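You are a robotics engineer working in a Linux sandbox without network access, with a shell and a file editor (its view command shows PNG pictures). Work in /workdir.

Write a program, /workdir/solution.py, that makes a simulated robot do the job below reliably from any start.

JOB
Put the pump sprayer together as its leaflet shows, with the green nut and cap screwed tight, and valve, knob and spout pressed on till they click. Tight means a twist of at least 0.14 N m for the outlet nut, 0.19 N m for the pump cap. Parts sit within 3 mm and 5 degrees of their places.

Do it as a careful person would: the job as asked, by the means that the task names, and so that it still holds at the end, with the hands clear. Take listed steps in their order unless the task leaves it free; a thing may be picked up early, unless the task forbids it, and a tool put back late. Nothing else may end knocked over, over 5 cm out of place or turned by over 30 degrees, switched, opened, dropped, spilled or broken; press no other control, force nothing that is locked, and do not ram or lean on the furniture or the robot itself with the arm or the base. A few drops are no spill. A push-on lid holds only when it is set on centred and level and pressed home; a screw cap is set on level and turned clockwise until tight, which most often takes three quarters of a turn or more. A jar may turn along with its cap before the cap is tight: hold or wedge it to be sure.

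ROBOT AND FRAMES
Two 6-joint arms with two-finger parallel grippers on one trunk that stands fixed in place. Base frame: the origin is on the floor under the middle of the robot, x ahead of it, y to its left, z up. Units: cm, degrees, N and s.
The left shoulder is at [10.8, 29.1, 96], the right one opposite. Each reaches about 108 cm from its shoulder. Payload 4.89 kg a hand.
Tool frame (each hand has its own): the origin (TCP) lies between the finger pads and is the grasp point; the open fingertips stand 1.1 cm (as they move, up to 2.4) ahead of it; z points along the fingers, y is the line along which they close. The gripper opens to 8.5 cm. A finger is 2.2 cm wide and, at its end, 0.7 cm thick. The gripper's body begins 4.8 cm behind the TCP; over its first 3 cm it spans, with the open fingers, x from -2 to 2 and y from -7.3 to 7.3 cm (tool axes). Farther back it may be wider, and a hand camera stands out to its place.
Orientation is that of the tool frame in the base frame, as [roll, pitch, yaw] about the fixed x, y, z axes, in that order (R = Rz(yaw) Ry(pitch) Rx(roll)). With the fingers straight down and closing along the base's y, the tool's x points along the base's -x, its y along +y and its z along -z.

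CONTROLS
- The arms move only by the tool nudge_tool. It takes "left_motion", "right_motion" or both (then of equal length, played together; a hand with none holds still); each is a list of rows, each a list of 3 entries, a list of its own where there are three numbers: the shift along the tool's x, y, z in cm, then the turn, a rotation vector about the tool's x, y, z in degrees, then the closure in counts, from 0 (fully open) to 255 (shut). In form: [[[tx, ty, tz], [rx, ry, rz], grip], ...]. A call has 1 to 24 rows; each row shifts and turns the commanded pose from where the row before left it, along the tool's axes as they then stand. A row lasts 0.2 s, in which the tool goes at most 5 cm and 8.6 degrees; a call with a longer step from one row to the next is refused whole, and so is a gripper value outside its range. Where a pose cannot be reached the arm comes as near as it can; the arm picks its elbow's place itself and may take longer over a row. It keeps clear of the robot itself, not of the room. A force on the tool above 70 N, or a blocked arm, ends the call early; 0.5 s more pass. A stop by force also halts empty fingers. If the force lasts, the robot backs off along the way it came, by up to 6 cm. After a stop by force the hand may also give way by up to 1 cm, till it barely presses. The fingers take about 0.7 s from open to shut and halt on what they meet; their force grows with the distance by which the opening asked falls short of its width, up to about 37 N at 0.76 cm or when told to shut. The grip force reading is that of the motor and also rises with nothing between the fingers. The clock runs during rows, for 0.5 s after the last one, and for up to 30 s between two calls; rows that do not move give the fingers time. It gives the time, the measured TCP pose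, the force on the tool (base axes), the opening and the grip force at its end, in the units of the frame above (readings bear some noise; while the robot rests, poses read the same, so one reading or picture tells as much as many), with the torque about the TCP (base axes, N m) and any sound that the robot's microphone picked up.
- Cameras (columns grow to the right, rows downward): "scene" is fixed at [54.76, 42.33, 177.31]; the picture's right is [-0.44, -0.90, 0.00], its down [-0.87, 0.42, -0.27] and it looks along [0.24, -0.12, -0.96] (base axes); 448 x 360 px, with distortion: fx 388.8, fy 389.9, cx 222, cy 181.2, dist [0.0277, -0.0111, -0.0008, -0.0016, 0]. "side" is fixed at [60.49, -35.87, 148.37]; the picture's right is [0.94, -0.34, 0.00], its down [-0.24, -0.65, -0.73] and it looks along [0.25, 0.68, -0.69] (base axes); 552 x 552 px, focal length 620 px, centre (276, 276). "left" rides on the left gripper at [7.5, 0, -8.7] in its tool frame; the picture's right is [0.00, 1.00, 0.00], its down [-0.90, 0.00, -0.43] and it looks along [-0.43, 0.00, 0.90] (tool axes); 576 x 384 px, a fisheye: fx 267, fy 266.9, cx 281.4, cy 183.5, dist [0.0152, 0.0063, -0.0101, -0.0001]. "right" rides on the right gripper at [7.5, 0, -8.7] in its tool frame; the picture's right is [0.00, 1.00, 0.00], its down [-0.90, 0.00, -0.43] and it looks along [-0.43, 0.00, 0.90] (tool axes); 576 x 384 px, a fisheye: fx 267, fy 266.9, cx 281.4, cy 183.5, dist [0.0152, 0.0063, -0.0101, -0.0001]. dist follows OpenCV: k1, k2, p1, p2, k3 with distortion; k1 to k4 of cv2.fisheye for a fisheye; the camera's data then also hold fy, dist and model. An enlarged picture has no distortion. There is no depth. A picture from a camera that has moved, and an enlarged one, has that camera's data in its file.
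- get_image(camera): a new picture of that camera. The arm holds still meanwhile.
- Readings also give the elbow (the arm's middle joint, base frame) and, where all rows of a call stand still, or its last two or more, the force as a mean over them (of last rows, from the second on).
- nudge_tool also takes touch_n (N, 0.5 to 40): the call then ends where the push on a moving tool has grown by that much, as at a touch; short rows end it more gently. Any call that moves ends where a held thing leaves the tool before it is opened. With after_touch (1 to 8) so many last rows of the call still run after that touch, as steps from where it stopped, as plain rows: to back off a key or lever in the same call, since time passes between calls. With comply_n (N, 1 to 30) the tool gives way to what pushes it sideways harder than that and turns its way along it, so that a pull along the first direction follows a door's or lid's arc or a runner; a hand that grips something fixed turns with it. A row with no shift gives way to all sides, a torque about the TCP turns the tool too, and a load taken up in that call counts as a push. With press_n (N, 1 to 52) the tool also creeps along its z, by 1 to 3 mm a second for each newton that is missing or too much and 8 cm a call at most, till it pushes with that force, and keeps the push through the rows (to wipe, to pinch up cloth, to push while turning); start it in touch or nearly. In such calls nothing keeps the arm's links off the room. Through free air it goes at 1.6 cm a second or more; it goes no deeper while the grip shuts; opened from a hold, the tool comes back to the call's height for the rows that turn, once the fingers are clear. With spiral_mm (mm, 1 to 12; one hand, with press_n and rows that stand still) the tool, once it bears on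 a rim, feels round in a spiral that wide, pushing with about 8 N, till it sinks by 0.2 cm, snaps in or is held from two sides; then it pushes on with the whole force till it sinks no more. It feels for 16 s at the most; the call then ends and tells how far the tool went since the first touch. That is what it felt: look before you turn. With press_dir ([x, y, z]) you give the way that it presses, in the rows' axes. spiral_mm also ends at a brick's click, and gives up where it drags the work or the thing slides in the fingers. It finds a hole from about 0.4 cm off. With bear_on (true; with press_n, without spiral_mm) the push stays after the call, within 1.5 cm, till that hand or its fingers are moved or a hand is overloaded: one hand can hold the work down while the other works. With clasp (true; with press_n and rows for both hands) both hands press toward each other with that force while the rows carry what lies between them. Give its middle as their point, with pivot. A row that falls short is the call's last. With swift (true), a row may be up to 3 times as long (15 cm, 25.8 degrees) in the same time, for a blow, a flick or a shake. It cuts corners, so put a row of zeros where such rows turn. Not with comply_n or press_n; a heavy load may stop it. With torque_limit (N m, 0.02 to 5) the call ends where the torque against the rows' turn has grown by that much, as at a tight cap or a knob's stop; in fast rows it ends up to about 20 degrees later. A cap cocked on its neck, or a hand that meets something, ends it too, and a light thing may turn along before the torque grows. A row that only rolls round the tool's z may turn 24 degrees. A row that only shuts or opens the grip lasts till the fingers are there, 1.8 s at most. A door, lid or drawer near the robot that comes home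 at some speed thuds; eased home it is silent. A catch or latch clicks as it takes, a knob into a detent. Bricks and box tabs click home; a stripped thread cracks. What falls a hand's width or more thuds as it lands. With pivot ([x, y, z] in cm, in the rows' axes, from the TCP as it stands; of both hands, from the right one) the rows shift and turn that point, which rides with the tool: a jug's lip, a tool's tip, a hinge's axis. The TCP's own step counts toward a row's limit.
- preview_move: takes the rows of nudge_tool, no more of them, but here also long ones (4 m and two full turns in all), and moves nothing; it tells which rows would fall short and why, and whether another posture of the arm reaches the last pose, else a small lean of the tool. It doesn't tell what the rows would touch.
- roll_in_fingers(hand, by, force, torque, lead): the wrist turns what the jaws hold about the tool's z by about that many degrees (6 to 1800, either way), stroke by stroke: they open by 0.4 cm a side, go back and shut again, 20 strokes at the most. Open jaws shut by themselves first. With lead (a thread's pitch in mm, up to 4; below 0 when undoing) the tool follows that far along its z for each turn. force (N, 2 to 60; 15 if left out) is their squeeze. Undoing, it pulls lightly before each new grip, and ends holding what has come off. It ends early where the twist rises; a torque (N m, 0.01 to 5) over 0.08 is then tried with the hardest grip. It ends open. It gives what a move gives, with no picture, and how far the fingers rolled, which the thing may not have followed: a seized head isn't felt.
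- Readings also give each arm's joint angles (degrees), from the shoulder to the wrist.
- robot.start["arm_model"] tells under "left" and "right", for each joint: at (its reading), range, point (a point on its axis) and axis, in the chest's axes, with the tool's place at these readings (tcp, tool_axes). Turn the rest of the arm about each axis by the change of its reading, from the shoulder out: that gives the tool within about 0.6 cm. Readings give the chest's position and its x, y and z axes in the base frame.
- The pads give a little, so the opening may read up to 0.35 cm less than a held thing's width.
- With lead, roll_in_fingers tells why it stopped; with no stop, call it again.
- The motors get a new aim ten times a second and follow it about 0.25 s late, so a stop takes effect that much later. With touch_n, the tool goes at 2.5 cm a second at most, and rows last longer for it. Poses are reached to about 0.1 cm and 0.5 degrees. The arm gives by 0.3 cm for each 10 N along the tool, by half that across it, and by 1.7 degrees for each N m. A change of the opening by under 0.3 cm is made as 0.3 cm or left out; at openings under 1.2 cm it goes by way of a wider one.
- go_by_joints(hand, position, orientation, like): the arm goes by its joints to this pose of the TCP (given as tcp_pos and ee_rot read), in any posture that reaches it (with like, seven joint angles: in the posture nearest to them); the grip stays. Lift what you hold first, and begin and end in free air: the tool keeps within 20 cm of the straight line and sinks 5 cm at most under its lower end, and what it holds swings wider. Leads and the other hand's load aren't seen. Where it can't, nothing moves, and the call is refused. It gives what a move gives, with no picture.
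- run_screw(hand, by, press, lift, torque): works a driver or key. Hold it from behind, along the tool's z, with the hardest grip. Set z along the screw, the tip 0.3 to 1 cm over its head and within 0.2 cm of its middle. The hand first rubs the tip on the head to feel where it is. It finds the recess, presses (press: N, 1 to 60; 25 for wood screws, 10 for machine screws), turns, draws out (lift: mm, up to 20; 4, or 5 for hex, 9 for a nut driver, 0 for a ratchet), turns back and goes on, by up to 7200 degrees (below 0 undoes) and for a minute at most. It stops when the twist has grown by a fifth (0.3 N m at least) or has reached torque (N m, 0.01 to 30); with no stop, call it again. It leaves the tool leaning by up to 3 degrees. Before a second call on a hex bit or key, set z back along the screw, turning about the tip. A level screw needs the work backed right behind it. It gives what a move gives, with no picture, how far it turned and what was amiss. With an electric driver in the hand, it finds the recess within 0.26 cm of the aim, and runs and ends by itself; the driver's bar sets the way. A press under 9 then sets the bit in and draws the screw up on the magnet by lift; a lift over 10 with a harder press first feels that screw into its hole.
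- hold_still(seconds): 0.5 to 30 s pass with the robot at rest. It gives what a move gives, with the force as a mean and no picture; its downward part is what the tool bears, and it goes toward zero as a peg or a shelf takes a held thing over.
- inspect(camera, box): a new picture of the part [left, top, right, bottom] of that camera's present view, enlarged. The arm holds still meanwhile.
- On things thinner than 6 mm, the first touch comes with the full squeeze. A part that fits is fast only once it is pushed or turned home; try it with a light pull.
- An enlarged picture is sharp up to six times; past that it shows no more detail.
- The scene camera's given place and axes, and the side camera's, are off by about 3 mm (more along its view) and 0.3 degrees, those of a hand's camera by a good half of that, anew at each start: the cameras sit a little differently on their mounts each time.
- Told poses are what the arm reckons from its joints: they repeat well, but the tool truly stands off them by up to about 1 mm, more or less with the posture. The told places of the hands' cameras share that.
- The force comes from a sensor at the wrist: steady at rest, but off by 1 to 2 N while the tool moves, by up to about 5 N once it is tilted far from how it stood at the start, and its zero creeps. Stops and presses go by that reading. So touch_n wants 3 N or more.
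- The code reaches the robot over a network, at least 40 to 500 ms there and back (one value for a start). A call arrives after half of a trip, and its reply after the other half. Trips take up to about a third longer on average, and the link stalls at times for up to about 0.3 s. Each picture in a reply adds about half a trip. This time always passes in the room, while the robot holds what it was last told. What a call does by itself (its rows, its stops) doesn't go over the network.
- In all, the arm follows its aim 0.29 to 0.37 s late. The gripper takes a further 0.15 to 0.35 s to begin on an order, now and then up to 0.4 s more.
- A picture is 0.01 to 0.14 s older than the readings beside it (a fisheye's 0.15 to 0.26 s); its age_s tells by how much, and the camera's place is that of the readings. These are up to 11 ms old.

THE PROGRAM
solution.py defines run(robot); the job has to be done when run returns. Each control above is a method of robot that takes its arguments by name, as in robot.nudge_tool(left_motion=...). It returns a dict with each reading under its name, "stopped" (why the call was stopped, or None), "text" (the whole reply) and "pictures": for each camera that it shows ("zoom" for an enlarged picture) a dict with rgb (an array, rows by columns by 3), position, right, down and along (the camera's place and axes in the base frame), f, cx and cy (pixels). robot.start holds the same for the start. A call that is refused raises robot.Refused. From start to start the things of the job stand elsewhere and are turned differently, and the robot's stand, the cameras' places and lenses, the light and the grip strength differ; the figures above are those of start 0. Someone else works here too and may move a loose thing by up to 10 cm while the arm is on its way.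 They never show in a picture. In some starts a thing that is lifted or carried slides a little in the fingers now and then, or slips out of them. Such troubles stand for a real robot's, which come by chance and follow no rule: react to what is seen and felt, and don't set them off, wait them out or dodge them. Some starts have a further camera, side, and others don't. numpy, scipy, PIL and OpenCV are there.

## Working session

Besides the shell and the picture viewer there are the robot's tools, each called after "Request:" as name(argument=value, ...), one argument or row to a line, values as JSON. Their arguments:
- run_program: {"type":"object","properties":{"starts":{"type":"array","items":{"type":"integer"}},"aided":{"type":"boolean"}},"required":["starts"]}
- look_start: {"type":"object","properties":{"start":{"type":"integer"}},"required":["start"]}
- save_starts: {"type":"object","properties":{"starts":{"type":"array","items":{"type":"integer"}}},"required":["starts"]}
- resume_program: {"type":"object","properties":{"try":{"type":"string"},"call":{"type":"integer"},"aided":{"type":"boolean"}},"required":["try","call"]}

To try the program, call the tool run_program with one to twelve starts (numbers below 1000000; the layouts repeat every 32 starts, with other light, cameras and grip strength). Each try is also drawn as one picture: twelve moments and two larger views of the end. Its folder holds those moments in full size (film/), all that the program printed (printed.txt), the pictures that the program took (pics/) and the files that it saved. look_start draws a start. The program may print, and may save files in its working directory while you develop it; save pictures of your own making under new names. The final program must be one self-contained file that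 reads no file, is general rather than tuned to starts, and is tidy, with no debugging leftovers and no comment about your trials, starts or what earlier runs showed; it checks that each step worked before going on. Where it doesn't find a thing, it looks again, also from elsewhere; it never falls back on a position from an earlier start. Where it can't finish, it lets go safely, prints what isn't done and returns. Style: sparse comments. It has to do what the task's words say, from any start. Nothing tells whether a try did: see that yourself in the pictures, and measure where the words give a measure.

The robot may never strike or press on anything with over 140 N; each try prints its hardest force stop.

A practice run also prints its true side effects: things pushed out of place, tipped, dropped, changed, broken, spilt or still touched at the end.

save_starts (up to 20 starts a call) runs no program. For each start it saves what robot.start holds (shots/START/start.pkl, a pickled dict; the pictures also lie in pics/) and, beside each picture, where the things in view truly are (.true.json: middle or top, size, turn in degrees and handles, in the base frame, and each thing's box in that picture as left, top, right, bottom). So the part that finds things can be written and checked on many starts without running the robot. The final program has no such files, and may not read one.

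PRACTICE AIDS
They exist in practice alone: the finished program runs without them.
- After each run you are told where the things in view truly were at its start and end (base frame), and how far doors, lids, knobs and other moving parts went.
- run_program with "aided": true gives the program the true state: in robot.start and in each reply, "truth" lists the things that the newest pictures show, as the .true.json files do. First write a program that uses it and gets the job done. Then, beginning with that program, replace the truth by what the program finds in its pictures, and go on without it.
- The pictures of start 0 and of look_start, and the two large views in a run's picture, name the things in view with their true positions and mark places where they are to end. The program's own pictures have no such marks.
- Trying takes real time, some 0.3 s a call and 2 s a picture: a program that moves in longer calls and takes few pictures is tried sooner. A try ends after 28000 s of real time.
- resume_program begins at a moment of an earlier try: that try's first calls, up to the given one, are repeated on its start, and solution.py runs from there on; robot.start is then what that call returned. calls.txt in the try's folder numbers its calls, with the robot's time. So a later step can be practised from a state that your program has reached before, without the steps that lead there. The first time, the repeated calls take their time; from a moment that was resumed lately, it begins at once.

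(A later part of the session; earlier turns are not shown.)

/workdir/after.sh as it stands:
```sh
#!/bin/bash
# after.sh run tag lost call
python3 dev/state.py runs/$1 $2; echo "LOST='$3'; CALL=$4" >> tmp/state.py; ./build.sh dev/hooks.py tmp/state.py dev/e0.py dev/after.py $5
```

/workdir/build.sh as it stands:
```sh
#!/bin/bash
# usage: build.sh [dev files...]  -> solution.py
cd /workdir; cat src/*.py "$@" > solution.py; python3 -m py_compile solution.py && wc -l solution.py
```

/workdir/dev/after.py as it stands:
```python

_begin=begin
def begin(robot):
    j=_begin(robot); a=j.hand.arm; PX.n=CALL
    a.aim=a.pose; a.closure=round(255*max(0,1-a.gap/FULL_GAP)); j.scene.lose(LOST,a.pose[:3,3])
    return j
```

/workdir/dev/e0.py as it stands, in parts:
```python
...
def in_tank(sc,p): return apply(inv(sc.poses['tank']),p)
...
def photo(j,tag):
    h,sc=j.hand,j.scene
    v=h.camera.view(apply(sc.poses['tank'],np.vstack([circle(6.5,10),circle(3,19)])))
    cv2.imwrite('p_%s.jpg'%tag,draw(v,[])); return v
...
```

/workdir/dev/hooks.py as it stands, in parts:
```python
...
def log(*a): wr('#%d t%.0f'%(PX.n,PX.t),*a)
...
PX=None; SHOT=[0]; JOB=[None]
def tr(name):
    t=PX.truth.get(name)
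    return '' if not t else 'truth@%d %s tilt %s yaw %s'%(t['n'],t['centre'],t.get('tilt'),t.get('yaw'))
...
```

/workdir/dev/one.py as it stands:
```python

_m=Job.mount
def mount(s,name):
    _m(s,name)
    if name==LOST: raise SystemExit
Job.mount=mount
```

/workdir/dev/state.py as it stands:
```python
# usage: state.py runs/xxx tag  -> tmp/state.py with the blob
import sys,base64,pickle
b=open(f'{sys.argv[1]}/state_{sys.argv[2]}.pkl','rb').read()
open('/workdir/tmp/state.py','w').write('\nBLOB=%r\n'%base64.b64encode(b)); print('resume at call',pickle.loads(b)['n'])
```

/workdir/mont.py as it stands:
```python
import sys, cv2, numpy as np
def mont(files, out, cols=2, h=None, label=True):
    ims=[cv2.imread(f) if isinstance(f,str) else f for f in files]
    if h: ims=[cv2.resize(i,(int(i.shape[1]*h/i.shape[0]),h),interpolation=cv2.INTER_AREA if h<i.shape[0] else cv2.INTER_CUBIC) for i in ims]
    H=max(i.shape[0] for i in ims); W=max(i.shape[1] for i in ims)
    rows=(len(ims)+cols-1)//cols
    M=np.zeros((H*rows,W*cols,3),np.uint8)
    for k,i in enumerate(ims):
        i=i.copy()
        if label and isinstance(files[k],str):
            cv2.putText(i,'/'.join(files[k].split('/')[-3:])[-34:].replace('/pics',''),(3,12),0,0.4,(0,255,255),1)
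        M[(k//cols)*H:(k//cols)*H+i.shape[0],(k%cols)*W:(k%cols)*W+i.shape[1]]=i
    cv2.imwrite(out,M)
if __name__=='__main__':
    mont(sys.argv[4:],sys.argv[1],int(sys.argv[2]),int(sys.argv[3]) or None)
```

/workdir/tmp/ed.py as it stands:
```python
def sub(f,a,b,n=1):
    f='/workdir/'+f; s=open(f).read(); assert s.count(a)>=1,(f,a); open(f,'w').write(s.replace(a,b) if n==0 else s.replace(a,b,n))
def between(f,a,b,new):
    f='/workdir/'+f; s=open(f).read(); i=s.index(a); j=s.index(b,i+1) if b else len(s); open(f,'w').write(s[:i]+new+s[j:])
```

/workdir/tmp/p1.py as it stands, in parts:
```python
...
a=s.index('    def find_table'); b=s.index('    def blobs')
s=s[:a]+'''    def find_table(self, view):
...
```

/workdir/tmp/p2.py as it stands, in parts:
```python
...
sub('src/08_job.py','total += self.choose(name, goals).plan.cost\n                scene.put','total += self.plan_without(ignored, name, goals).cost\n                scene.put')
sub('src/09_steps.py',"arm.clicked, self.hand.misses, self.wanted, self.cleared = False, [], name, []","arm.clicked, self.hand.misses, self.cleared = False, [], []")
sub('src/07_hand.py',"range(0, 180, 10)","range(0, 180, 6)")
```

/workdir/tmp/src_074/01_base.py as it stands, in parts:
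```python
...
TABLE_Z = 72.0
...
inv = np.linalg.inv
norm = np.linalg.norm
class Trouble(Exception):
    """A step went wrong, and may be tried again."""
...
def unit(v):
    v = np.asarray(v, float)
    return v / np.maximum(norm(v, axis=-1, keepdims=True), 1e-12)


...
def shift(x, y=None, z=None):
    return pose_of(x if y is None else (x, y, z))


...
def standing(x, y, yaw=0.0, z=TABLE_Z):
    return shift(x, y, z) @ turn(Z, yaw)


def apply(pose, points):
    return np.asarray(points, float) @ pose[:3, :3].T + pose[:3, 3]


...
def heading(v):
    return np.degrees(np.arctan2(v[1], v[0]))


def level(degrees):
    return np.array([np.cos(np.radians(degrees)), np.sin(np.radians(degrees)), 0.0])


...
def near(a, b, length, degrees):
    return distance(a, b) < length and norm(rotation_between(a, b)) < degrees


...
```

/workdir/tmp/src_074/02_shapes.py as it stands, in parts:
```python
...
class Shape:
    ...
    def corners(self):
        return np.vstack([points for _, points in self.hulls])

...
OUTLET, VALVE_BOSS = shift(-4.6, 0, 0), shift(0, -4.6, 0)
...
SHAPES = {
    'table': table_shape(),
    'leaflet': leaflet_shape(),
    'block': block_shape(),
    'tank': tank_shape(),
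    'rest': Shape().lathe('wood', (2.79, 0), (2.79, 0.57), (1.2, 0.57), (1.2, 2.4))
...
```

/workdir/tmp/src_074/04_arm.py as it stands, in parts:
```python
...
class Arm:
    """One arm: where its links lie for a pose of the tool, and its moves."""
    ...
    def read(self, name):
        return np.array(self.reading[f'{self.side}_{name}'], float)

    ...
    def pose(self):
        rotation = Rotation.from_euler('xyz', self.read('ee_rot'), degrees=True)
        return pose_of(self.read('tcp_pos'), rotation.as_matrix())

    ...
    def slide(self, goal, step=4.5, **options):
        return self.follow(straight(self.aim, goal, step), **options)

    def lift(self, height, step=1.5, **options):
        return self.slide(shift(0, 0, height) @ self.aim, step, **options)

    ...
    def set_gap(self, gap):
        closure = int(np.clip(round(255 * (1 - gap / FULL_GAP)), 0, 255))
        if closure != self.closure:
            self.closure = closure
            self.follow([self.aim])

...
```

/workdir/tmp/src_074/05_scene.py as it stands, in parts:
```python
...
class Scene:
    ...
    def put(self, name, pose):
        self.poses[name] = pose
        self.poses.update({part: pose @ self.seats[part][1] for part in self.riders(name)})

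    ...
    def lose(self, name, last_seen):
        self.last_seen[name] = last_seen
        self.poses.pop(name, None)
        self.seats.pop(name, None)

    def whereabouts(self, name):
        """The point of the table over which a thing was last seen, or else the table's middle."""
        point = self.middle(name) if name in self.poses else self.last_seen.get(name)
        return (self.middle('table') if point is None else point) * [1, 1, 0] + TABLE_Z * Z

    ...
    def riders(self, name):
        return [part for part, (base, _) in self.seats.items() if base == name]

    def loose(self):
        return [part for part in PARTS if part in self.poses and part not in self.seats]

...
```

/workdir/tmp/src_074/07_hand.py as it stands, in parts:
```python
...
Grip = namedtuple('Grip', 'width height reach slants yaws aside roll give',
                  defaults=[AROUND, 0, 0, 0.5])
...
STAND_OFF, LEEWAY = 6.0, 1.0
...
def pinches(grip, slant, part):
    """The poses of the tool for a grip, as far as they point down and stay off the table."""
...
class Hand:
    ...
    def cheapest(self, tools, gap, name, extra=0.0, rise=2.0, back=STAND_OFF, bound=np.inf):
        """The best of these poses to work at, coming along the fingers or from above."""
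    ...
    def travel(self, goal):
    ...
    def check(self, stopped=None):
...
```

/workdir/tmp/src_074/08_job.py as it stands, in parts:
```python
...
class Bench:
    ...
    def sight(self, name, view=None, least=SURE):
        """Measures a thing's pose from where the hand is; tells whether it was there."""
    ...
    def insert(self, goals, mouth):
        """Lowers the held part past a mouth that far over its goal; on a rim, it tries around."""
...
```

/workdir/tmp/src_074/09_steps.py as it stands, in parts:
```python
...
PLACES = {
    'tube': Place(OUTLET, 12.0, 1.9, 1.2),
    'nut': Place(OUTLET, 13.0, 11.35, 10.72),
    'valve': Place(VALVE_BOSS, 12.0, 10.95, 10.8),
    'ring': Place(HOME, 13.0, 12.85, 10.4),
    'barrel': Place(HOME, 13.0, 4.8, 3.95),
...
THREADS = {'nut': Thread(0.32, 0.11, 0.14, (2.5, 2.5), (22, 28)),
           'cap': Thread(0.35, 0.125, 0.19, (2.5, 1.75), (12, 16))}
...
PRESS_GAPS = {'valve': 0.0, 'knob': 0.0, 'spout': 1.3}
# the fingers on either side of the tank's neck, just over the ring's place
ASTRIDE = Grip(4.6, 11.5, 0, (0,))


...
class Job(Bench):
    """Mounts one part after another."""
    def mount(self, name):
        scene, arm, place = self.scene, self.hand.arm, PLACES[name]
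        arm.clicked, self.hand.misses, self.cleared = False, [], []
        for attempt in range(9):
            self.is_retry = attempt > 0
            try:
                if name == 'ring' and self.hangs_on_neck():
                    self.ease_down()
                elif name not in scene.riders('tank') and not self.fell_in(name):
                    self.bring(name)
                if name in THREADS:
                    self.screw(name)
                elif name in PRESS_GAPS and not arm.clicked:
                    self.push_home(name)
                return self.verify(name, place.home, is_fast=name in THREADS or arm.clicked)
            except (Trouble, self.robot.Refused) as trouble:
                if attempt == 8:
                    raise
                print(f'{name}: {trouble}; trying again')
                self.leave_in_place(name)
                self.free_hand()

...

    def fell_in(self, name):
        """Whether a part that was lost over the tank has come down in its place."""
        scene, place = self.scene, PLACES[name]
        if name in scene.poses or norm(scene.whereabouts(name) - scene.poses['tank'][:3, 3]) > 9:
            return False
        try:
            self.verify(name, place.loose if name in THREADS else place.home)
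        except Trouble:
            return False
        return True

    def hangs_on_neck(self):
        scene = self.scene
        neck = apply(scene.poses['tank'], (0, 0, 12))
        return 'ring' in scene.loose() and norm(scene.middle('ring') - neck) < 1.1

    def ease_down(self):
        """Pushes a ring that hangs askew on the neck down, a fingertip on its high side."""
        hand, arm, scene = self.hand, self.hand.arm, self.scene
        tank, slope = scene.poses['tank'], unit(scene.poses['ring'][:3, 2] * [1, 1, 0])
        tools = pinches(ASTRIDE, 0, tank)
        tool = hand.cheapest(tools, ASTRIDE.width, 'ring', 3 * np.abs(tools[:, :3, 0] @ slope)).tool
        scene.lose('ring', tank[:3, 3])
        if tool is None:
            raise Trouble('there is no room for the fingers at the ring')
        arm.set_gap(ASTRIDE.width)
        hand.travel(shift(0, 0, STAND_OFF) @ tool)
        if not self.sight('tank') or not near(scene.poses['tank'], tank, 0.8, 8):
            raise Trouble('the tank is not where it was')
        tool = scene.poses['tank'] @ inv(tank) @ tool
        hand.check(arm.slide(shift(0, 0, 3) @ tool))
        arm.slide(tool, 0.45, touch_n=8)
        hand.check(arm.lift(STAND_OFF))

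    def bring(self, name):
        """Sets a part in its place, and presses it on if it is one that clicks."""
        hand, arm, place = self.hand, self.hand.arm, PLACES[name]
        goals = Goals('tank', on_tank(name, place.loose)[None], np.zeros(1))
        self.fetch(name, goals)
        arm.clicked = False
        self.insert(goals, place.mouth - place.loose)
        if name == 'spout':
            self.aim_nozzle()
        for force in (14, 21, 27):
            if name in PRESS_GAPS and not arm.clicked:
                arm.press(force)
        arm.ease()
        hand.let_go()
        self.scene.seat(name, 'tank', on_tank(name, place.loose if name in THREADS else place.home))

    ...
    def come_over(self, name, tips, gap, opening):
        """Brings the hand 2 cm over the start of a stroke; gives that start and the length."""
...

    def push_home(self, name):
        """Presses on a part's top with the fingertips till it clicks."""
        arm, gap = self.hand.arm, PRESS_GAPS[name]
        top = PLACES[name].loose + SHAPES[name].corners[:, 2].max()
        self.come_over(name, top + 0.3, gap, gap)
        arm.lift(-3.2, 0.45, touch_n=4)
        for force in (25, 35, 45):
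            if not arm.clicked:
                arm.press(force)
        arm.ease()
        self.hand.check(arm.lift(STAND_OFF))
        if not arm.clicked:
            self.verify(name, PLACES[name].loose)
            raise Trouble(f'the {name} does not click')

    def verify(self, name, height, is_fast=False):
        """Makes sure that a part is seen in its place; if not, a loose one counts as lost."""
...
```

```bash
cd /workdir && python3 - <<'E'
import sys; sys.path.insert(0,'tmp')
from ed import *
f='src/09_steps.py'
sub(f,"""# the fingers on either side of the tank's neck, just over the ring's place
ASTRIDE = Grip(4.6, 11.5, 0, (0,))
""","""# the fingers on either side of the tank's neck, and on either side of the ring
ASTRIDE, ACROSS = Grip(4.6, 11.5, 0, (0,)), Grip(6.6, 0.4, 0.15, (0,))
""")
sub(f,"""                if name == 'ring' and self.hangs_on_neck():
                    self.ease_down()
                elif name not in scene.riders('tank') and not self.fell_in(name):
""","""                if name == 'ring' and name in scene.loose():
                    self.free_ring()
                if name not in scene.riders('tank') and not self.fell_in(name):
""")
between(f,"    def fell_in(self","    def bring(self",'''    def fell_in(self, name):
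        """Whether a part that was lost over the tank has come down in its place."""
        scene, place = self.scene, PLACES[name]
        if name in scene.poses or norm(scene.whereabouts(name) - scene.poses['tank'][:3, 3]) > 9:
            return False
        with suppress(Trouble):
            self.verify(name, place.loose if name in THREADS else place.home)
            return True
        if name == 'tube':
            with suppress(Trouble):
                self.verify(name, place.loose)
                self.touch_top(name, 0.0)
                self.hand.check(self.hand.arm.lift(STAND_OFF))
        return name in scene.seats

    def free_ring(self):
        """A ring that hangs askew on the neck is pushed down. One that lies round the valve
        or the nut is propped on the neck's rim, where its wall can be taken."""
        hand, arm, scene = self.hand, self.hand.arm, self.scene
        tank, ring, middle = scene.poses['tank'], scene.poses['ring'], scene.middle('ring')
        posts = [apply(tank @ boss, 10.8 * Z) for boss in (VALVE_BOSS, OUTLET)]
        post = min(posts, key=lambda post: norm(post - middle))
        if norm(middle - apply(tank, 12 * Z)) < 1.1:
            self.reach_for_ring(ASTRIDE, tank, ring[:3, 2])
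        elif norm(middle - post) < 1.1:
            inward = unit((tank[:3, 3] - post) * [1, 1, 0])
            self.reach_for_ring(ACROSS, standing(*middle[:2], z=TABLE_Z + 10.4), np.cross(inward, Z))
            arm.set_gap(0)
            hand.check(arm.lift(2.75, 0.45, touch_n=6))
            arm.slide(shift((post + inward - middle) * [1, 1, 0]) @ arm.aim, 0.45, touch_n=3)
            arm.set_gap(ACROSS.width)
        else:
            return
        hand.check(arm.lift(STAND_OFF))

    def reach_for_ring(self, grip, pose, way):
        """Lowers the fingers to a grip on the tank, or till they touch, lined up that way."""
        hand, arm, scene = self.hand, self.hand.arm, self.scene
        tank, tools = scene.poses['tank'], pinches(grip, 0, pose)
        askew = np.abs(tools[:, :3, 0] @ unit(way * [1, 1, 0]))
        tool = hand.cheapest(tools, grip.width, 'ring', 3 * askew).tool
        scene.lose('ring', tank[:3, 3])
        if tool is None:
            raise Trouble('there is no room for the fingers at the ring')
        arm.set_gap(grip.width)
        hand.travel(shift(0, 0, STAND_OFF) @ tool)
        if not self.sight('tank') or not near(scene.poses['tank'], tank, 0.8, 8):
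            raise Trouble('the tank is not where it was')
        tool = scene.poses['tank'] @ inv(tank) @ tool
        hand.check(arm.slide(shift(0, 0, 3) @ tool))
        arm.slide(tool, 0.45, touch_n=8)

''')
sub(f,'''    def push_home(self, name):
        """Presses on a part's top with the fingertips till it clicks."""
        arm, gap = self.hand.arm, PRESS_GAPS[name]
        top = PLACES[name].loose + SHAPES[name].corners[:, 2].max()
        self.come_over(name, top + 0.3, gap, gap)
        arm.lift(-3.2, 0.45, touch_n=4)
''','''    def touch_top(self, name, gap):
        """Comes down on a part that is loose in its place, with the fingertips that far apart."""
        top = PLACES[name].loose + SHAPES[name].corners[:, 2].max()
        self.come_over(name, top + 0.3, gap, gap)
        self.hand.arm.lift(-3.2, 0.45, touch_n=4)

    def push_home(self, name):
        """Presses on a part's top till it clicks."""
        arm = self.hand.arm
        self.touch_top(name, PRESS_GAPS[name])
''')
E
./after.sh 062_start331 valve ring 197 dev/one.py
```

```text
resume at call 187
2566 solution.py
```

Request:
resume_program(
  try="062_start331",
  call=197,
  aided=true,
)

```text
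start 331: the program ran to its end; ended at 619 s after 166 calls; force stops 0; side effects: none; picture: runs/075_start331/film.png
truly, at the start (base frame, cm): sprayer tank middle [75.7, 40.5, 78.5], turned -35.0 degrees; suction tube middle [65.3, 56.4, 79.1], turned -93.0 degrees; sealing ring middle [58.7, 20.7, 72.4], turned 12.0 degrees; pump barrel middle [89.1, 55.3, 76.9], turned -58.0 degrees; pump plunger middle [71.8, 56.1, 80.0], turned -93.0 degrees; outlet nut middle [79.6, 8.1, 73.4], turned -46.0 degrees; safety valve middle [75.5, 19.7, 73.2], turned 36.0 degrees; pump cap middle [87.9, 16.2, 73.5], turned -59.0 degrees; pump knob middle [82.0, 25.4, 73.5], turned 125.0 degrees; spray spout middle [61.8, 37.7, 72.9], turned -99.0 degrees; parts block middle [71.6, 56.1, 75.7], turned -93.0 degrees; spout rest middle [67.2, 29.3, 73.2], turned -90.0 degrees
truly, at the end (base frame, cm): sprayer tank middle [76.4, 41.0, 78.5], turned -29.0 degrees; suction tube middle [69.7, 44.6, 79.1], turned -153.0 degrees; sealing ring middle [73.9, 42.6, 82.8], turned 28.0 degrees; pump barrel middle [89.1, 55.3, 76.9], turned -58.0 degrees; pump plunger middle [71.8, 56.1, 80.0], turned -93.0 degrees; outlet nut middle [69.7, 44.6, 84.7], turned -69.0 degrees; safety valve middle [71.6, 38.4, 84.4], turned -131.0 degrees; pump cap middle [87.9, 16.2, 73.5], turned -59.0 degrees; pump knob middle [82.0, 25.4, 73.5], turned 125.0 degrees; spray spout middle [61.8, 37.7, 72.9], turned -99.0 degrees; parts block middle [71.6, 56.1, 75.7], turned -93.0 degrees; spout rest middle [67.2, 29.3, 73.2], turned -90.0 degrees; sprayer leaflet middle [106.3, 32.8, 85.3], turned -96.0 degrees
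real cpu 66
```

```bash
cd /workdir; grep -v "_tank \|VERIFY" runs/075_start331/log.txt | cut -c1-175 | tail -62
```

```text
#211 t336   SEARCH 4.5s v0211_09_ring 0.61 d [0. 0. 0.] r [0. 0. 0.]
#220 t354   EXAMINE 7s v0220_10_ring 0.76 d [-0.07 -0.17 -0.51] r [-0.5 -0.2  0.3]
#220 t354    at [71.36 38.28 82.77] tilt 1 truth@220 [71.4, 38.3, 82.8] tilt 0 yaw 30.0
#220 t354 found [71.36 38.28 82.77] [-0.    0.01  1.  ] truth@220 [71.4, 38.3, 82.8] tilt 0 yaw 30.0 cpu 11.7
#220 t354 PRINT STUDY ring
#229 t376   EXAMINE 7s v0229_13_ring 0.70 d [ 0.03 -0.01 -0.01] r [  0.8  -0.5 -49.5]
#229 t376    at [71.39 38.26 82.76] tilt 1 truth@229 [71.4, 38.3, 82.8] tilt 0 yaw 30.0
#229 t376 plan ring inf cpu 0.8
#229 t376 plan ring inf cpu 0.7
#229 t376 PRINT SLIDE TANK ring False cpu 0 [73.27 42.64] truth@229 [76.0, 41.2, 78.5] tilt 0 yaw -28.0
#229 t376 PRINT MAKE ROOM ring False cpu 1
#229 t376 TROUBLE there is no room to take the ring < run <lambda> mount mount bring fetch pick_up
#229 t376 PRINT ring: there is no room to take the ring; trying again
#229 t376 free_hand None
#255 t426 TROUBLE the ring is not seen in its place < run run <lambda> mount mount fell_in verify
#255 t426 PRINT FIND ring
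#257 t427   SEARCH 0.3s v0257_25_ring 0.78 d [0. 0. 0.] r [0. 0. 0.]
#266 t441   EXAMINE 6s v0266_26_ring 0.71 d [ 0.02 -0.03 -0.03] r [  -0.9    0.5 -101.1]
#266 t441    at [71.02 38.28 82.77] tilt 1 truth@266 [71.0, 38.3, 82.8] tilt 0 yaw 28.0
#266 t441 found [71.02 38.28 82.77] [0.01 0.   1.  ] truth@266 [71.0, 38.3, 82.8] tilt 0 yaw 28.0 cpu 7.0
#266 t441 PRINT STUDY ring
#275 t460   EXAMINE 5s v0275_29_ring 0.67 d [-0.01  0.02  0.04] r [ -0.4  -0.1 103.1]
#275 t460    at [71.01 38.3  82.81] tilt 0 truth@275 [71.0, 38.3, 82.8] tilt 0 yaw 28.0
#275 t460 plan ring inf cpu 0.9
#275 t460 plan ring inf cpu 0.6
#275 t460 PRINT SLIDE TANK ring False cpu 0 [73.55 42.53] truth@275 [76.2, 41.1, 78.5] tilt 0 yaw -28.0
#275 t460 PRINT MAKE ROOM ring False cpu 1
#275 t460 TROUBLE there is no room to take the ring < run <lambda> mount mount bring fetch pick_up
#275 t460 PRINT ring: there is no room to take the ring; trying again
#275 t460 free_hand None
#301 t507 TROUBLE the ring is not seen in its place < run run <lambda> mount mount fell_in verify
#301 t507 PRINT FIND ring
#303 t508   SEARCH 3.8s v0303_41_ring 0.49 d [0. 0. 0.] r [0. 0. 0.]
#312 t526   EXAMINE 8s v0312_42_ring 0.59 d [-0.07  1.28  2.4 ] r [ -1.9  -5.7 127.5]
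#312 t526    at [71.82 39.42 85.2 ] tilt 5 truth@312 [71.8, 39.4, 85.2] tilt 5 yaw 27.0
#312 t526 found [71.82 39.42 85.2 ] [-0.06 -0.06  1.  ] truth@312 [71.8, 39.4, 85.2] tilt 5 yaw 27.0 cpu 12.3
#312 t526 PRINT STUDY ring
#321 t549   EXAMINE 5s v0321_45_ring 0.69 d [ 0.01  0.02 -0.  ] r [   5.6    2.1 -103.4]
#321 t549    at [71.83 39.44 85.2 ] tilt 5 truth@321 [71.8, 39.4, 85.2] tilt 5 yaw 27.0
#321 t549 plan ring 5.61 up  tilt 33 roll 17 cpu 1.6
#323 t559 take ring [71.83 39.44 85.2 ] tilt 5 truth@323 [71.8, 39.4, 85.2] tilt 5 yaw 27.0
#326 t564 carry ring 4 z 88 93 93 
#327 t565 took ring 0.65 0.8 33.2 [-0.7  1.7 -0.1]
#327 t565 carry ring 11 z 93 93 77 
#330 t569   fit v0330_48_ring 0.89 d [ 0.29 -0.08  0.02] r [-1.1  3.6  0.7]
#331 t571 lower from [  9.79 -24.63   2.25] truth@331 [70.5, 16.2, 74.7] tilt 1 yaw -3.0
   #332 t573 nudge_tool: row 8 (left hand): touch  
#332 t573 lowered to [  9.82 -24.62  -0.11] [0.5 0.9 1.4]
#334 t576 PRINT STUDY ring
#344 t593   EXAMINE 0s v0344_49_ring 0.81 d [-0.23  0.04 -0.  ] r [-0.  -0.   0.1]
#344 t593    at [70.45 16.18 72.4 ] tilt 0 truth@344 [70.5, 16.2, 72.4] tilt 0 yaw -3.0
#344 t593 plan ring 2.87 mount  tilt 0 roll 80 cpu 0.2
#346 t597 take ring [70.45 16.18 72.4 ] tilt 0 truth@346 [70.5, 16.2, 72.4] tilt 0 yaw -3.0
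#350 t603 took ring 0.84 0.9 34.1 [-0.3 -0.1 -0.3]
#350 t603 carry ring 11 z 77 91 91 
#353 t607   fit v0353_52_ring 0.74 d [-0.1  -0.04 -0.01] r [-0.1 -0.3  0.1]
#357 t612 load -0.5
#357 t612 lower from [-0.06  0.01 13.46] truth@357 [73.7, 42.5, 85.9] tilt 0 yaw 25.0
   #358 t614 nudge_tool: row 3 (left hand): touch  
#358 t614 lowered to [-0.09 -0.02 12.74] [0.3 0.  1.4]
#363 t618 done ring cpu 65 truth@363 [73.9, 42.6, 82.8] tilt 0 yaw 28.0 truth@363 [76.4, 41.0, 78.5] tilt 0 yaw -29.0
#363 t618 saved ring
```

```bash
cd /workdir && cat > dev/go.py <<'E'

_sl=Arm.slide
def mount(s,name):
    if name!='ring': return
    s.sight('tank'); s.scene.put('ring',standing(71.39,38.26,0,82.4)); s.hand.arm.set_gap(3)
    def sl(a,goal,*x,**k):
        r=_sl(a,goal,*x,**k); log('slide',in_tank(s.scene,a.pose[:3,3]),'y',(inv(s.scene.poses['tank'])@a.pose)[:3,1],'gap',a.gap,a.read('force'),r); photo(s,'%d'%PX.n); log(tr('ring'),tr('tank')); return r
    Arm.slide=sl
    s.free_ring(); raise SystemExit
Job.mount=mount
E
./after.sh 062_start331 valve ring 197 dev/go.py
```

```text
resume at call 187
2570 solution.py
```

Request:
resume_program(
  try="062_start331",
  call=197,
  aided=true,
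)

```text
start 331: the program ran to its end; ended at 342 s after 24 calls; force stops 0; side effects: none; picture: runs/076_start331/film.png
truly, at the start (base frame, cm): sprayer tank middle [75.7, 40.5, 78.5], turned -35.0 degrees; suction tube middle [65.3, 56.4, 79.1], turned -93.0 degrees; sealing ring middle [58.7, 20.7, 72.4], turned 12.0 degrees; pump barrel middle [89.1, 55.3, 76.9], turned -58.0 degrees; pump plunger middle [71.8, 56.1, 80.0], turned -93.0 degrees; outlet nut middle [79.6, 8.1, 73.4], turned -46.0 degrees; safety valve middle [75.5, 19.7, 73.2], turned 36.0 degrees; pump cap middle [87.9, 16.2, 73.5], turned -59.0 degrees; pump knob middle [82.0, 25.4, 73.5], turned 125.0 degrees; spray spout middle [61.8, 37.7, 72.9], turned -99.0 degrees; parts block middle [71.6, 56.1, 75.7], turned -93.0 degrees; spout rest middle [67.2, 29.3, 73.2], turned -90.0 degrees
truly, at the end (base frame, cm): sprayer tank middle [75.9, 41.2, 78.5], turned -28.0 degrees; suction tube middle [69.2, 44.7, 79.1], turned -153.0 degrees; sealing ring middle [70.8, 38.3, 82.8], turned 28.0 degrees; pump barrel middle [89.1, 55.3, 76.9], turned -58.0 degrees; pump plunger middle [71.8, 56.1, 80.0], turned -93.0 degrees; outlet nut middle [69.2, 44.8, 84.7], turned -68.0 degrees; safety valve middle [71.1, 38.6, 84.4], turned -130.0 degrees; pump cap middle [87.9, 16.2, 73.5], turned -59.0 degrees; pump knob middle [82.0, 25.4, 73.5], turned 125.0 degrees; spray spout middle [61.8, 37.7, 72.9], turned -99.0 degrees; spout rest middle [67.2, 29.3, 73.2], turned -90.0 degrees; parts block middle [71.6, 56.1, 75.7], turned -93.0 degrees; sprayer leaflet middle [106.3, 32.8, 85.3], turned -96.0 degrees
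real cpu 1
```

```bash
cd /workdir; d=$(ls -d runs/076*); cut -c1-175 $d/log.txt | tail -22; python3 mont.py tmp/m.png 5 280 $d/p_*.jpg
```

```text
#197 t0 PRINT The tube is in place.
#197 t0 PRINT The nut is in place.
#197 t0 PRINT The valve is in place.
#199 t317   fit v0199_01_tank 0.78 d [-0.01  0.01 -0.  ] r [-0.   0.  -0.1]
#204 t324   fit v0204_02_tank 0.83 d [ 0.   -0.03 -0.  ] r [-0.  -0.  -0.1]
#205 t325 slide [ 0.43 -4.79 15.42] y [-1.    0.04  0.  ] gap 6.6 [0.  0.  0.7] None
#207 t326 truth@207 [71.4, 38.3, 82.8] tilt 0 yaw 30.0 truth@207 [76.0, 41.2, 78.5] tilt 0 yaw -28.0
#208 t328 slide [ 0.35 -4.73 12.37] y [-1.    0.04  0.  ] gap 6.6 [0.3 0.5 0.2] None
#210 t330 truth@210 [71.4, 38.3, 82.8] tilt 0 yaw 30.0 truth@210 [76.0, 41.2, 78.5] tilt 0 yaw -28.0
#212 t334 slide [ 0.35 -4.74 15.08] y [-1.    0.04  0.  ] gap 5.59 [-0.2  0.6 -0.5] None
#214 t335 truth@214 [71.4, 38.2, 85.5] tilt 1 yaw 30.0 truth@214 [75.9, 41.2, 78.5] tilt 0 yaw -28.0
#215 t337 slide [ 0.04 -3.59 15.06] y [-1.    0.04  0.  ] gap 5.59 [-0.3  0.1  0. ] None
#217 t338 truth@217 [71.6, 39.4, 85.5] tilt 1 yaw 30.0 truth@217 [75.9, 41.2, 78.5] tilt 0 yaw -28.0
#219 t341 slide [-0.03 -3.6  21.1 ] y [-1.    0.04 -0.  ] gap 6.6 [ 0.1  0.4 -0.2] None
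#221 t342 truth@221 [70.8, 38.3, 82.8] tilt 0 yaw 28.0 truth@221 [75.9, 41.2, 78.5] tilt 0 yaw -28.0
```

View /workdir/tmp/m.png

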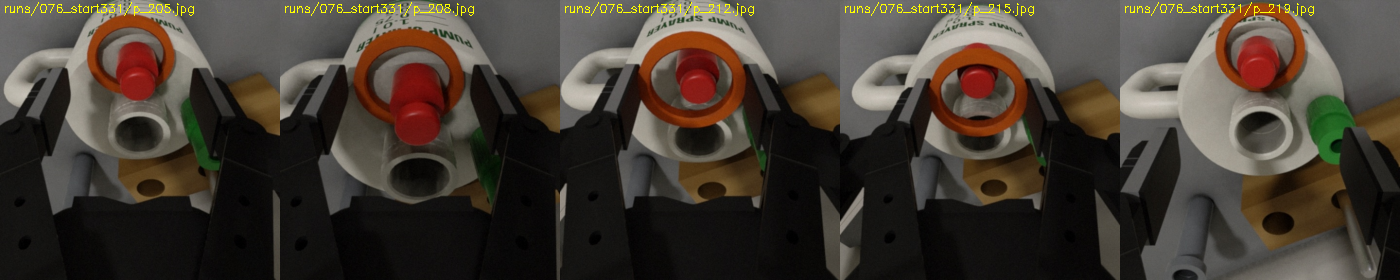

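```bash
cd /workdir && python3 - <<'E'
import sys; sys.path.insert(0,'tmp')
from ed import *
f='src/09_steps.py'
sub(f,"""            inward = unit((tank[:3, 3] - post) * [1, 1, 0])
            self.reach_for_ring(ACROSS, standing(*middle[:2], z=TABLE_Z + 10.4), np.cross(inward, Z))
""","""            inward = 1.35 * level(heading(tank[:3, 3] - post))
            self.reach_for_ring(ACROSS, shift(*middle[:2], TABLE_Z + 10.4), np.cross(inward, Z))
""")
sub(f,"""            arm.set_gap(ACROSS.width)
""","""            arm.lift(-0.15)
            arm.set_gap(ACROSS.width)
""")
E
./after.sh 062_start331 valve ring 197 dev/go.py
```

```text
resume at call 187
2571 solution.py
```

Request:
resume_program(
  try="062_start331",
  call=197,
  aided=true,
)

```text
start 331: the program ran to its end; ended at 345 s after 27 calls; force stops 0; side effects: none; picture: runs/077_start331/film.png
truly, at the start (base frame, cm): sprayer tank middle [75.7, 40.5, 78.5], turned -35.0 degrees; suction tube middle [65.3, 56.4, 79.1], turned -93.0 degrees; sealing ring middle [58.7, 20.7, 72.4], turned 12.0 degrees; pump barrel middle [89.1, 55.3, 76.9], turned -58.0 degrees; pump plunger middle [71.8, 56.1, 80.0], turned -93.0 degrees; outlet nut middle [79.6, 8.1, 73.4], turned -46.0 degrees; safety valve middle [75.5, 19.7, 73.2], turned 36.0 degrees; pump cap middle [87.9, 16.2, 73.5], turned -59.0 degrees; pump knob middle [82.0, 25.4, 73.5], turned 125.0 degrees; spray spout middle [61.8, 37.7, 72.9], turned -99.0 degrees; parts block middle [71.6, 56.1, 75.7], turned -93.0 degrees; spout rest middle [67.2, 29.3, 73.2], turned -90.0 degrees
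truly, at the end (base frame, cm): sprayer tank middle [76.0, 41.3, 78.5], turned -28.0 degrees; suction tube middle [69.2, 44.7, 79.1], turned -152.0 degrees; sealing ring middle [71.7, 39.7, 85.3], turned 30.0 degrees; pump barrel middle [89.1, 55.3, 76.9], turned -58.0 degrees; pump plunger middle [71.8, 56.1, 80.0], turned -93.0 degrees; outlet nut middle [69.2, 44.8, 84.7], turned -68.0 degrees; safety valve middle [71.2, 38.6, 84.4], turned -130.0 degrees; pump cap middle [87.9, 16.2, 73.5], turned -59.0 degrees; pump knob middle [82.0, 25.4, 73.5], turned 125.0 degrees; spray spout middle [61.8, 37.7, 72.9], turned -99.0 degrees; spout rest middle [67.2, 29.3, 73.2], turned -90.0 degrees; parts block middle [71.6, 56.1, 75.7], turned -93.0 degrees; sprayer leaflet middle [106.3, 32.8, 85.3], turned -96.0 degrees
real cpu 1
```

```bash
cd /workdir; d=$(ls -d runs/077*); cut -c1-175 $d/log.txt | tail -9; python3 dev/lint.py 100 v | tail -3
```

```text
#210 t330 truth@210 [71.4, 38.3, 82.8] tilt 0 yaw 30.0 truth@210 [76.0, 41.2, 78.5] tilt 0 yaw -28.0
#212 t334 slide [ 0.39 -4.77 15.08] y [-1.    0.04 -0.  ] gap 5.59 [ 0.   0.4 -0.2] None
#214 t336 truth@214 [71.4, 38.2, 85.5] tilt 0 yaw 30.0 truth@214 [76.0, 41.2, 78.5] tilt 0 yaw -28.0
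#215 t337 slide [ 0.03 -3.32 15.08] y [-1.    0.04 -0.  ] gap 5.59 [-0.5 -0.5  0.8] None
#217 t338 truth@217 [71.7, 39.7, 85.5] tilt 0 yaw 30.0 truth@217 [76.0, 41.3, 78.5] tilt 0 yaw -28.0
#218 t339 slide [ 0.03 -3.32 14.98] y [-1.    0.04 -0.  ] gap 5.59 [-0.4  0.4  0.5] None
#220 t340 truth@220 [71.7, 39.7, 85.4] tilt 0 yaw 30.0 truth@220 [76.0, 41.3, 78.5] tilt 0 yaw -28.0
#222 t343 slide [ 0.01 -3.29 20.95] y [-1.    0.04 -0.  ] gap 6.6 [ 0.3  0.6 -0.3] None
#224 t344 truth@224 [71.7, 39.7, 85.3] tilt 4 yaw 30.0 truth@224 [76.0, 41.3, 78.5] tilt 0 yaw -28.0
0 long lines of 2388
```

```bash
cd /workdir && sed -n 30,62p runs/074_start414/calls.txt | awk '{printf "%s %s %s; ", $1,$2,$4}'; echo "LOST='tube'" > tmp/lost.py; ./build.sh dev/hooks.py tmp/lost.py dev/e0.py dev/one.py
```

```text
30 60.5 nudge_tool; 31 62.6 nudge_tool; 32 63.9 nudge_tool; 33 65.8 nudge_tool; 34 69.3 nudge_tool; 35 70.4 hold_still; 36 70.6 inspect; 37 72.1 nudge_tool; 38 73.2 nudge_tool; 39 74.3 hold_still; 40 75.4 hold_still; 41 80.9 nudge_tool; 42 81.8 nudge_tool; 43 82.8 nudge_tool; 44 84.1 nudge_tool; 45 85.6 nudge_tool; 46 86.7 hold_still; 47 86.8 inspect; 48 89.9 nudge_tool; 49 91.0 hold_still; 50 91.1 inspect; 51 94.8 nudge_tool; 52 96.0 hold_still; 53 96.1 inspect; 54 102.1 nudge_tool; 55 103.2 nudge_tool; 56 104.4 hold_still; 57 104.5 inspect; 58 105.7 nudge_tool; 59 107.0 nudge_tool; 60 108.3 nudge_tool; 61 109.5 hold_still; 62 109.6 inspect; 2559 solution.py
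```

Request:
run_program(
  starts=[414],
  aided=true,
)

```text
start 414: the program ran to its end; ended at 90 s after 49 calls; force stops 0; side effects: none; picture: runs/078_start414/film.png
truly, at the start (base frame, cm): sprayer tank middle [80.7, 30.5, 78.5], turned -35.0 degrees; suction tube middle [77.7, 45.9, 79.1], turned -86.0 degrees; sealing ring middle [81.0, 2.0, 72.4], turned -97.0 degrees; pump barrel middle [73.0, 54.4, 76.9], turned 1.0 degrees; pump plunger middle [84.1, 46.4, 80.0], turned -86.0 degrees; outlet nut middle [88.9, -1.9, 73.4], turned 157.0 degrees; safety valve middle [67.7, 6.5, 73.2], turned 38.0 degrees; pump cap middle [62.8, 31.3, 73.5], turned -26.0 degrees; pump knob middle [84.6, 10.5, 73.5], turned 126.0 degrees; spray spout middle [96.1, 23.0, 72.9], turned 99.0 degrees; parts block middle [83.9, 46.4, 75.7], turned -86.0 degrees; spout rest middle [72.2, 19.3, 73.2], turned -90.0 degrees
truly, at the end (base frame, cm): sprayer tank middle [80.6, 30.6, 78.5], turned -35.0 degrees; suction tube middle [74.4, 35.1, 79.1], turned -159.0 degrees; sealing ring middle [81.0, 2.0, 72.4], turned -97.0 degrees; pump barrel middle [73.0, 54.4, 76.9], turned 1.0 degrees; pump plunger middle [84.1, 46.4, 80.0], turned -86.0 degrees; outlet nut middle [88.9, -1.9, 73.4], turned 157.0 degrees; safety valve middle [67.7, 6.5, 73.2], turned 38.0 degrees; pump cap middle [62.8, 31.3, 73.5], turned -26.0 degrees; pump knob middle [84.6, 10.5, 73.5], turned 126.0 degrees; spray spout middle [96.1, 23.0, 72.9], turned 99.0 degrees; parts block middle [83.9, 46.4, 75.7], turned -86.0 degrees; spout rest middle [72.2, 19.3, 73.2], turned -90.0 degrees; sprayer leaflet middle [111.4, 22.7, 85.3], turned -91.0 degrees
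real cpu 28
```

```bash
cd /workdir; d=$(ls -d runs/078*); cut -c1-175 $d/log.txt | tail -32
```

```text
#11 t4 survey cpu 23 {'tank': [0.2, 0.7], 'block': [0.4, 0.7], 'rest': [0.2, 0.5], 'cap': [0.2, 0.6], 'knob': [0.3, 0.5], 'ring': [0.3, 0.4], 'nut': [0.3, 0.5], 'valve': [0.2,
#16 t35   fit v0016_01_tank 0.83 d [-0.27 -0.32 -0.08] r [-0.   0.1  5.7]
#19 t41   fit v0019_02_tank 0.81 d [-0.2  -0.39 -0.11] r [-0.   0.   5.7]
#22 t46   fit v0022_03_tank 0.84 d [-0.26 -0.3  -0.09] r [0.  0.1 5.7]
#25 t50   fit v0025_04_tank 0.88 d [-0.15 -0.25 -0.09] r [0.  0.1 5.6]
#25 t50 mount [-0.03  0.08 -0.05 -0.05  0.01  0.01]
#25 t50 saved cal
#25 t50 plan tube 2.73 mount  tilt 20 roll -60 cpu 1.3
#29 t60   fit v0029_05_block 0.84 d [-0.12 -0.1   0.  ] r [-0.  0. -0.]
#29 t60   fit v0029_06_tube 0.90 d [-0.01  0.02  0.01] r [ 0.1  0.2 -0. ]
#29 t60 take tube [77.54 45.98 79.11] tilt 0 truth@29 [77.7, 45.9, 79.1] tilt 0 yaw -86.0
#32 t65 carry tube 6 z 86 94 94 
#33 t67 took tube 1.67 1.7 30.8 [-0.3  1.4 -0.6]
#33 t67 carry tube 13 z 94 99 99 
#36 t72   fit v0036_07_tube 0.89 d [ 0.03 -0.03  0.02] r [ 0.5 -0.1 -0.2]
#36 t72   fit v0036_08_tank 0.80 d [-0.01 -0.01 -0.  ] r [-0. -0.  0.]
#42 t79 load 0.8
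#42 t79 lower from [-4.58 -0.04 12.38] truth@42 [74.4, 34.9, 90.3] tilt 0 yaw -160.0
#44 t85 lowered to [-4.59 -0.    1.54] [ 0.6  1.7 -1.3]
#49 t90   fit v0049_09_tank 0.76 d [-0.06  0.04 -0.  ] r [-0.  -0.  -0.4]
#49 t90   VERIFY v0049_10_tube 0.86 d [-0.    0.01 -0.  ] r [-0.5 -0.1 -0.1]
#49 t90 done tube cpu 3 truth@49 [74.4, 35.1, 79.1] tilt 0 yaw -159.0 truth@49 [80.6, 30.6, 78.5] tilt 0 yaw -35.0
#49 t90 saved tube
```

```bash
cd /workdir && ./after.sh 078_start414 cal tube 45 dev/one.py
```

```text
resume at call 25
2567 solution.py
```

Request:
resume_program(
  try="074_start414",
  call=45,
  aided=true,
)

```text
start 414: the program ran to its end; ended at 89 s after 4 calls; force stops 0; side effects: none; picture: runs/079_start414/film.png
truly, at the start (base frame, cm): sprayer tank middle [80.7, 30.5, 78.5], turned -35.0 degrees; suction tube middle [77.7, 45.9, 79.1], turned -86.0 degrees; sealing ring middle [81.0, 2.0, 72.4], turned -97.0 degrees; pump barrel middle [73.0, 54.4, 76.9], turned 1.0 degrees; pump plunger middle [84.1, 46.4, 80.0], turned -86.0 degrees; outlet nut middle [88.9, -1.9, 73.4], turned 157.0 degrees; safety valve middle [67.7, 6.5, 73.2], turned 38.0 degrees; pump cap middle [62.8, 31.3, 73.5], turned -26.0 degrees; pump knob middle [84.6, 10.5, 73.5], turned 126.0 degrees; spray spout middle [96.1, 23.0, 72.9], turned 99.0 degrees; parts block middle [83.9, 46.4, 75.7], turned -86.0 degrees; spout rest middle [72.2, 19.3, 73.2], turned -90.0 degrees
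truly, at the end (base frame, cm): sprayer tank middle [80.6, 30.6, 78.5], turned -36.0 degrees; suction tube middle [74.5, 35.1, 79.1], turned -160.0 degrees; sealing ring middle [81.0, 2.0, 72.4], turned -97.0 degrees; pump barrel middle [73.0, 54.4, 76.9], turned 1.0 degrees; pump plunger middle [84.1, 46.4, 80.0], turned -86.0 degrees; outlet nut middle [88.9, -1.9, 73.4], turned 157.0 degrees; safety valve middle [67.7, 6.5, 73.2], turned 38.0 degrees; pump cap middle [62.8, 31.3, 73.5], turned -26.0 degrees; pump knob middle [84.6, 10.5, 73.5], turned 126.0 degrees; spray spout middle [96.1, 23.0, 72.9], turned 99.0 degrees; parts block middle [83.9, 46.4, 75.7], turned -86.0 degrees; spout rest middle [72.2, 19.3, 73.2], turned -90.0 degrees; sprayer leaflet middle [111.4, 22.7, 85.3], turned -91.0 degrees
real cpu 1
```

```bash
cd /workdir; d=$(ls -d runs/079*); cut -c1-175 $d/log.txt | tail -32
```

```text
#47 t87   fit v0047_01_tank 0.75 d [-0.04  0.06 -0.  ] r [-0.  -0.  -0.7]
#47 t87   VERIFY v0047_02_tube 0.87 d [0.   0.01 0.02] r [-0.7 -0.  -0. ]
#49 t88   fit v0049_03_tank 0.74 d [ 0. -0. -0.] r [-0. -0. -0.]
#49 t88   VERIFY v0049_04_tube 0.87 d [0.   0.01 0.02] r [-0.6 -0.  -0. ]
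#49 t88 done tube cpu 1 truth@49 [74.5, 35.1, 79.1] tilt 0 yaw -160.0 truth@49 [80.6, 30.6, 78.5] tilt 0 yaw -36.0
#49 t88 saved tube
```

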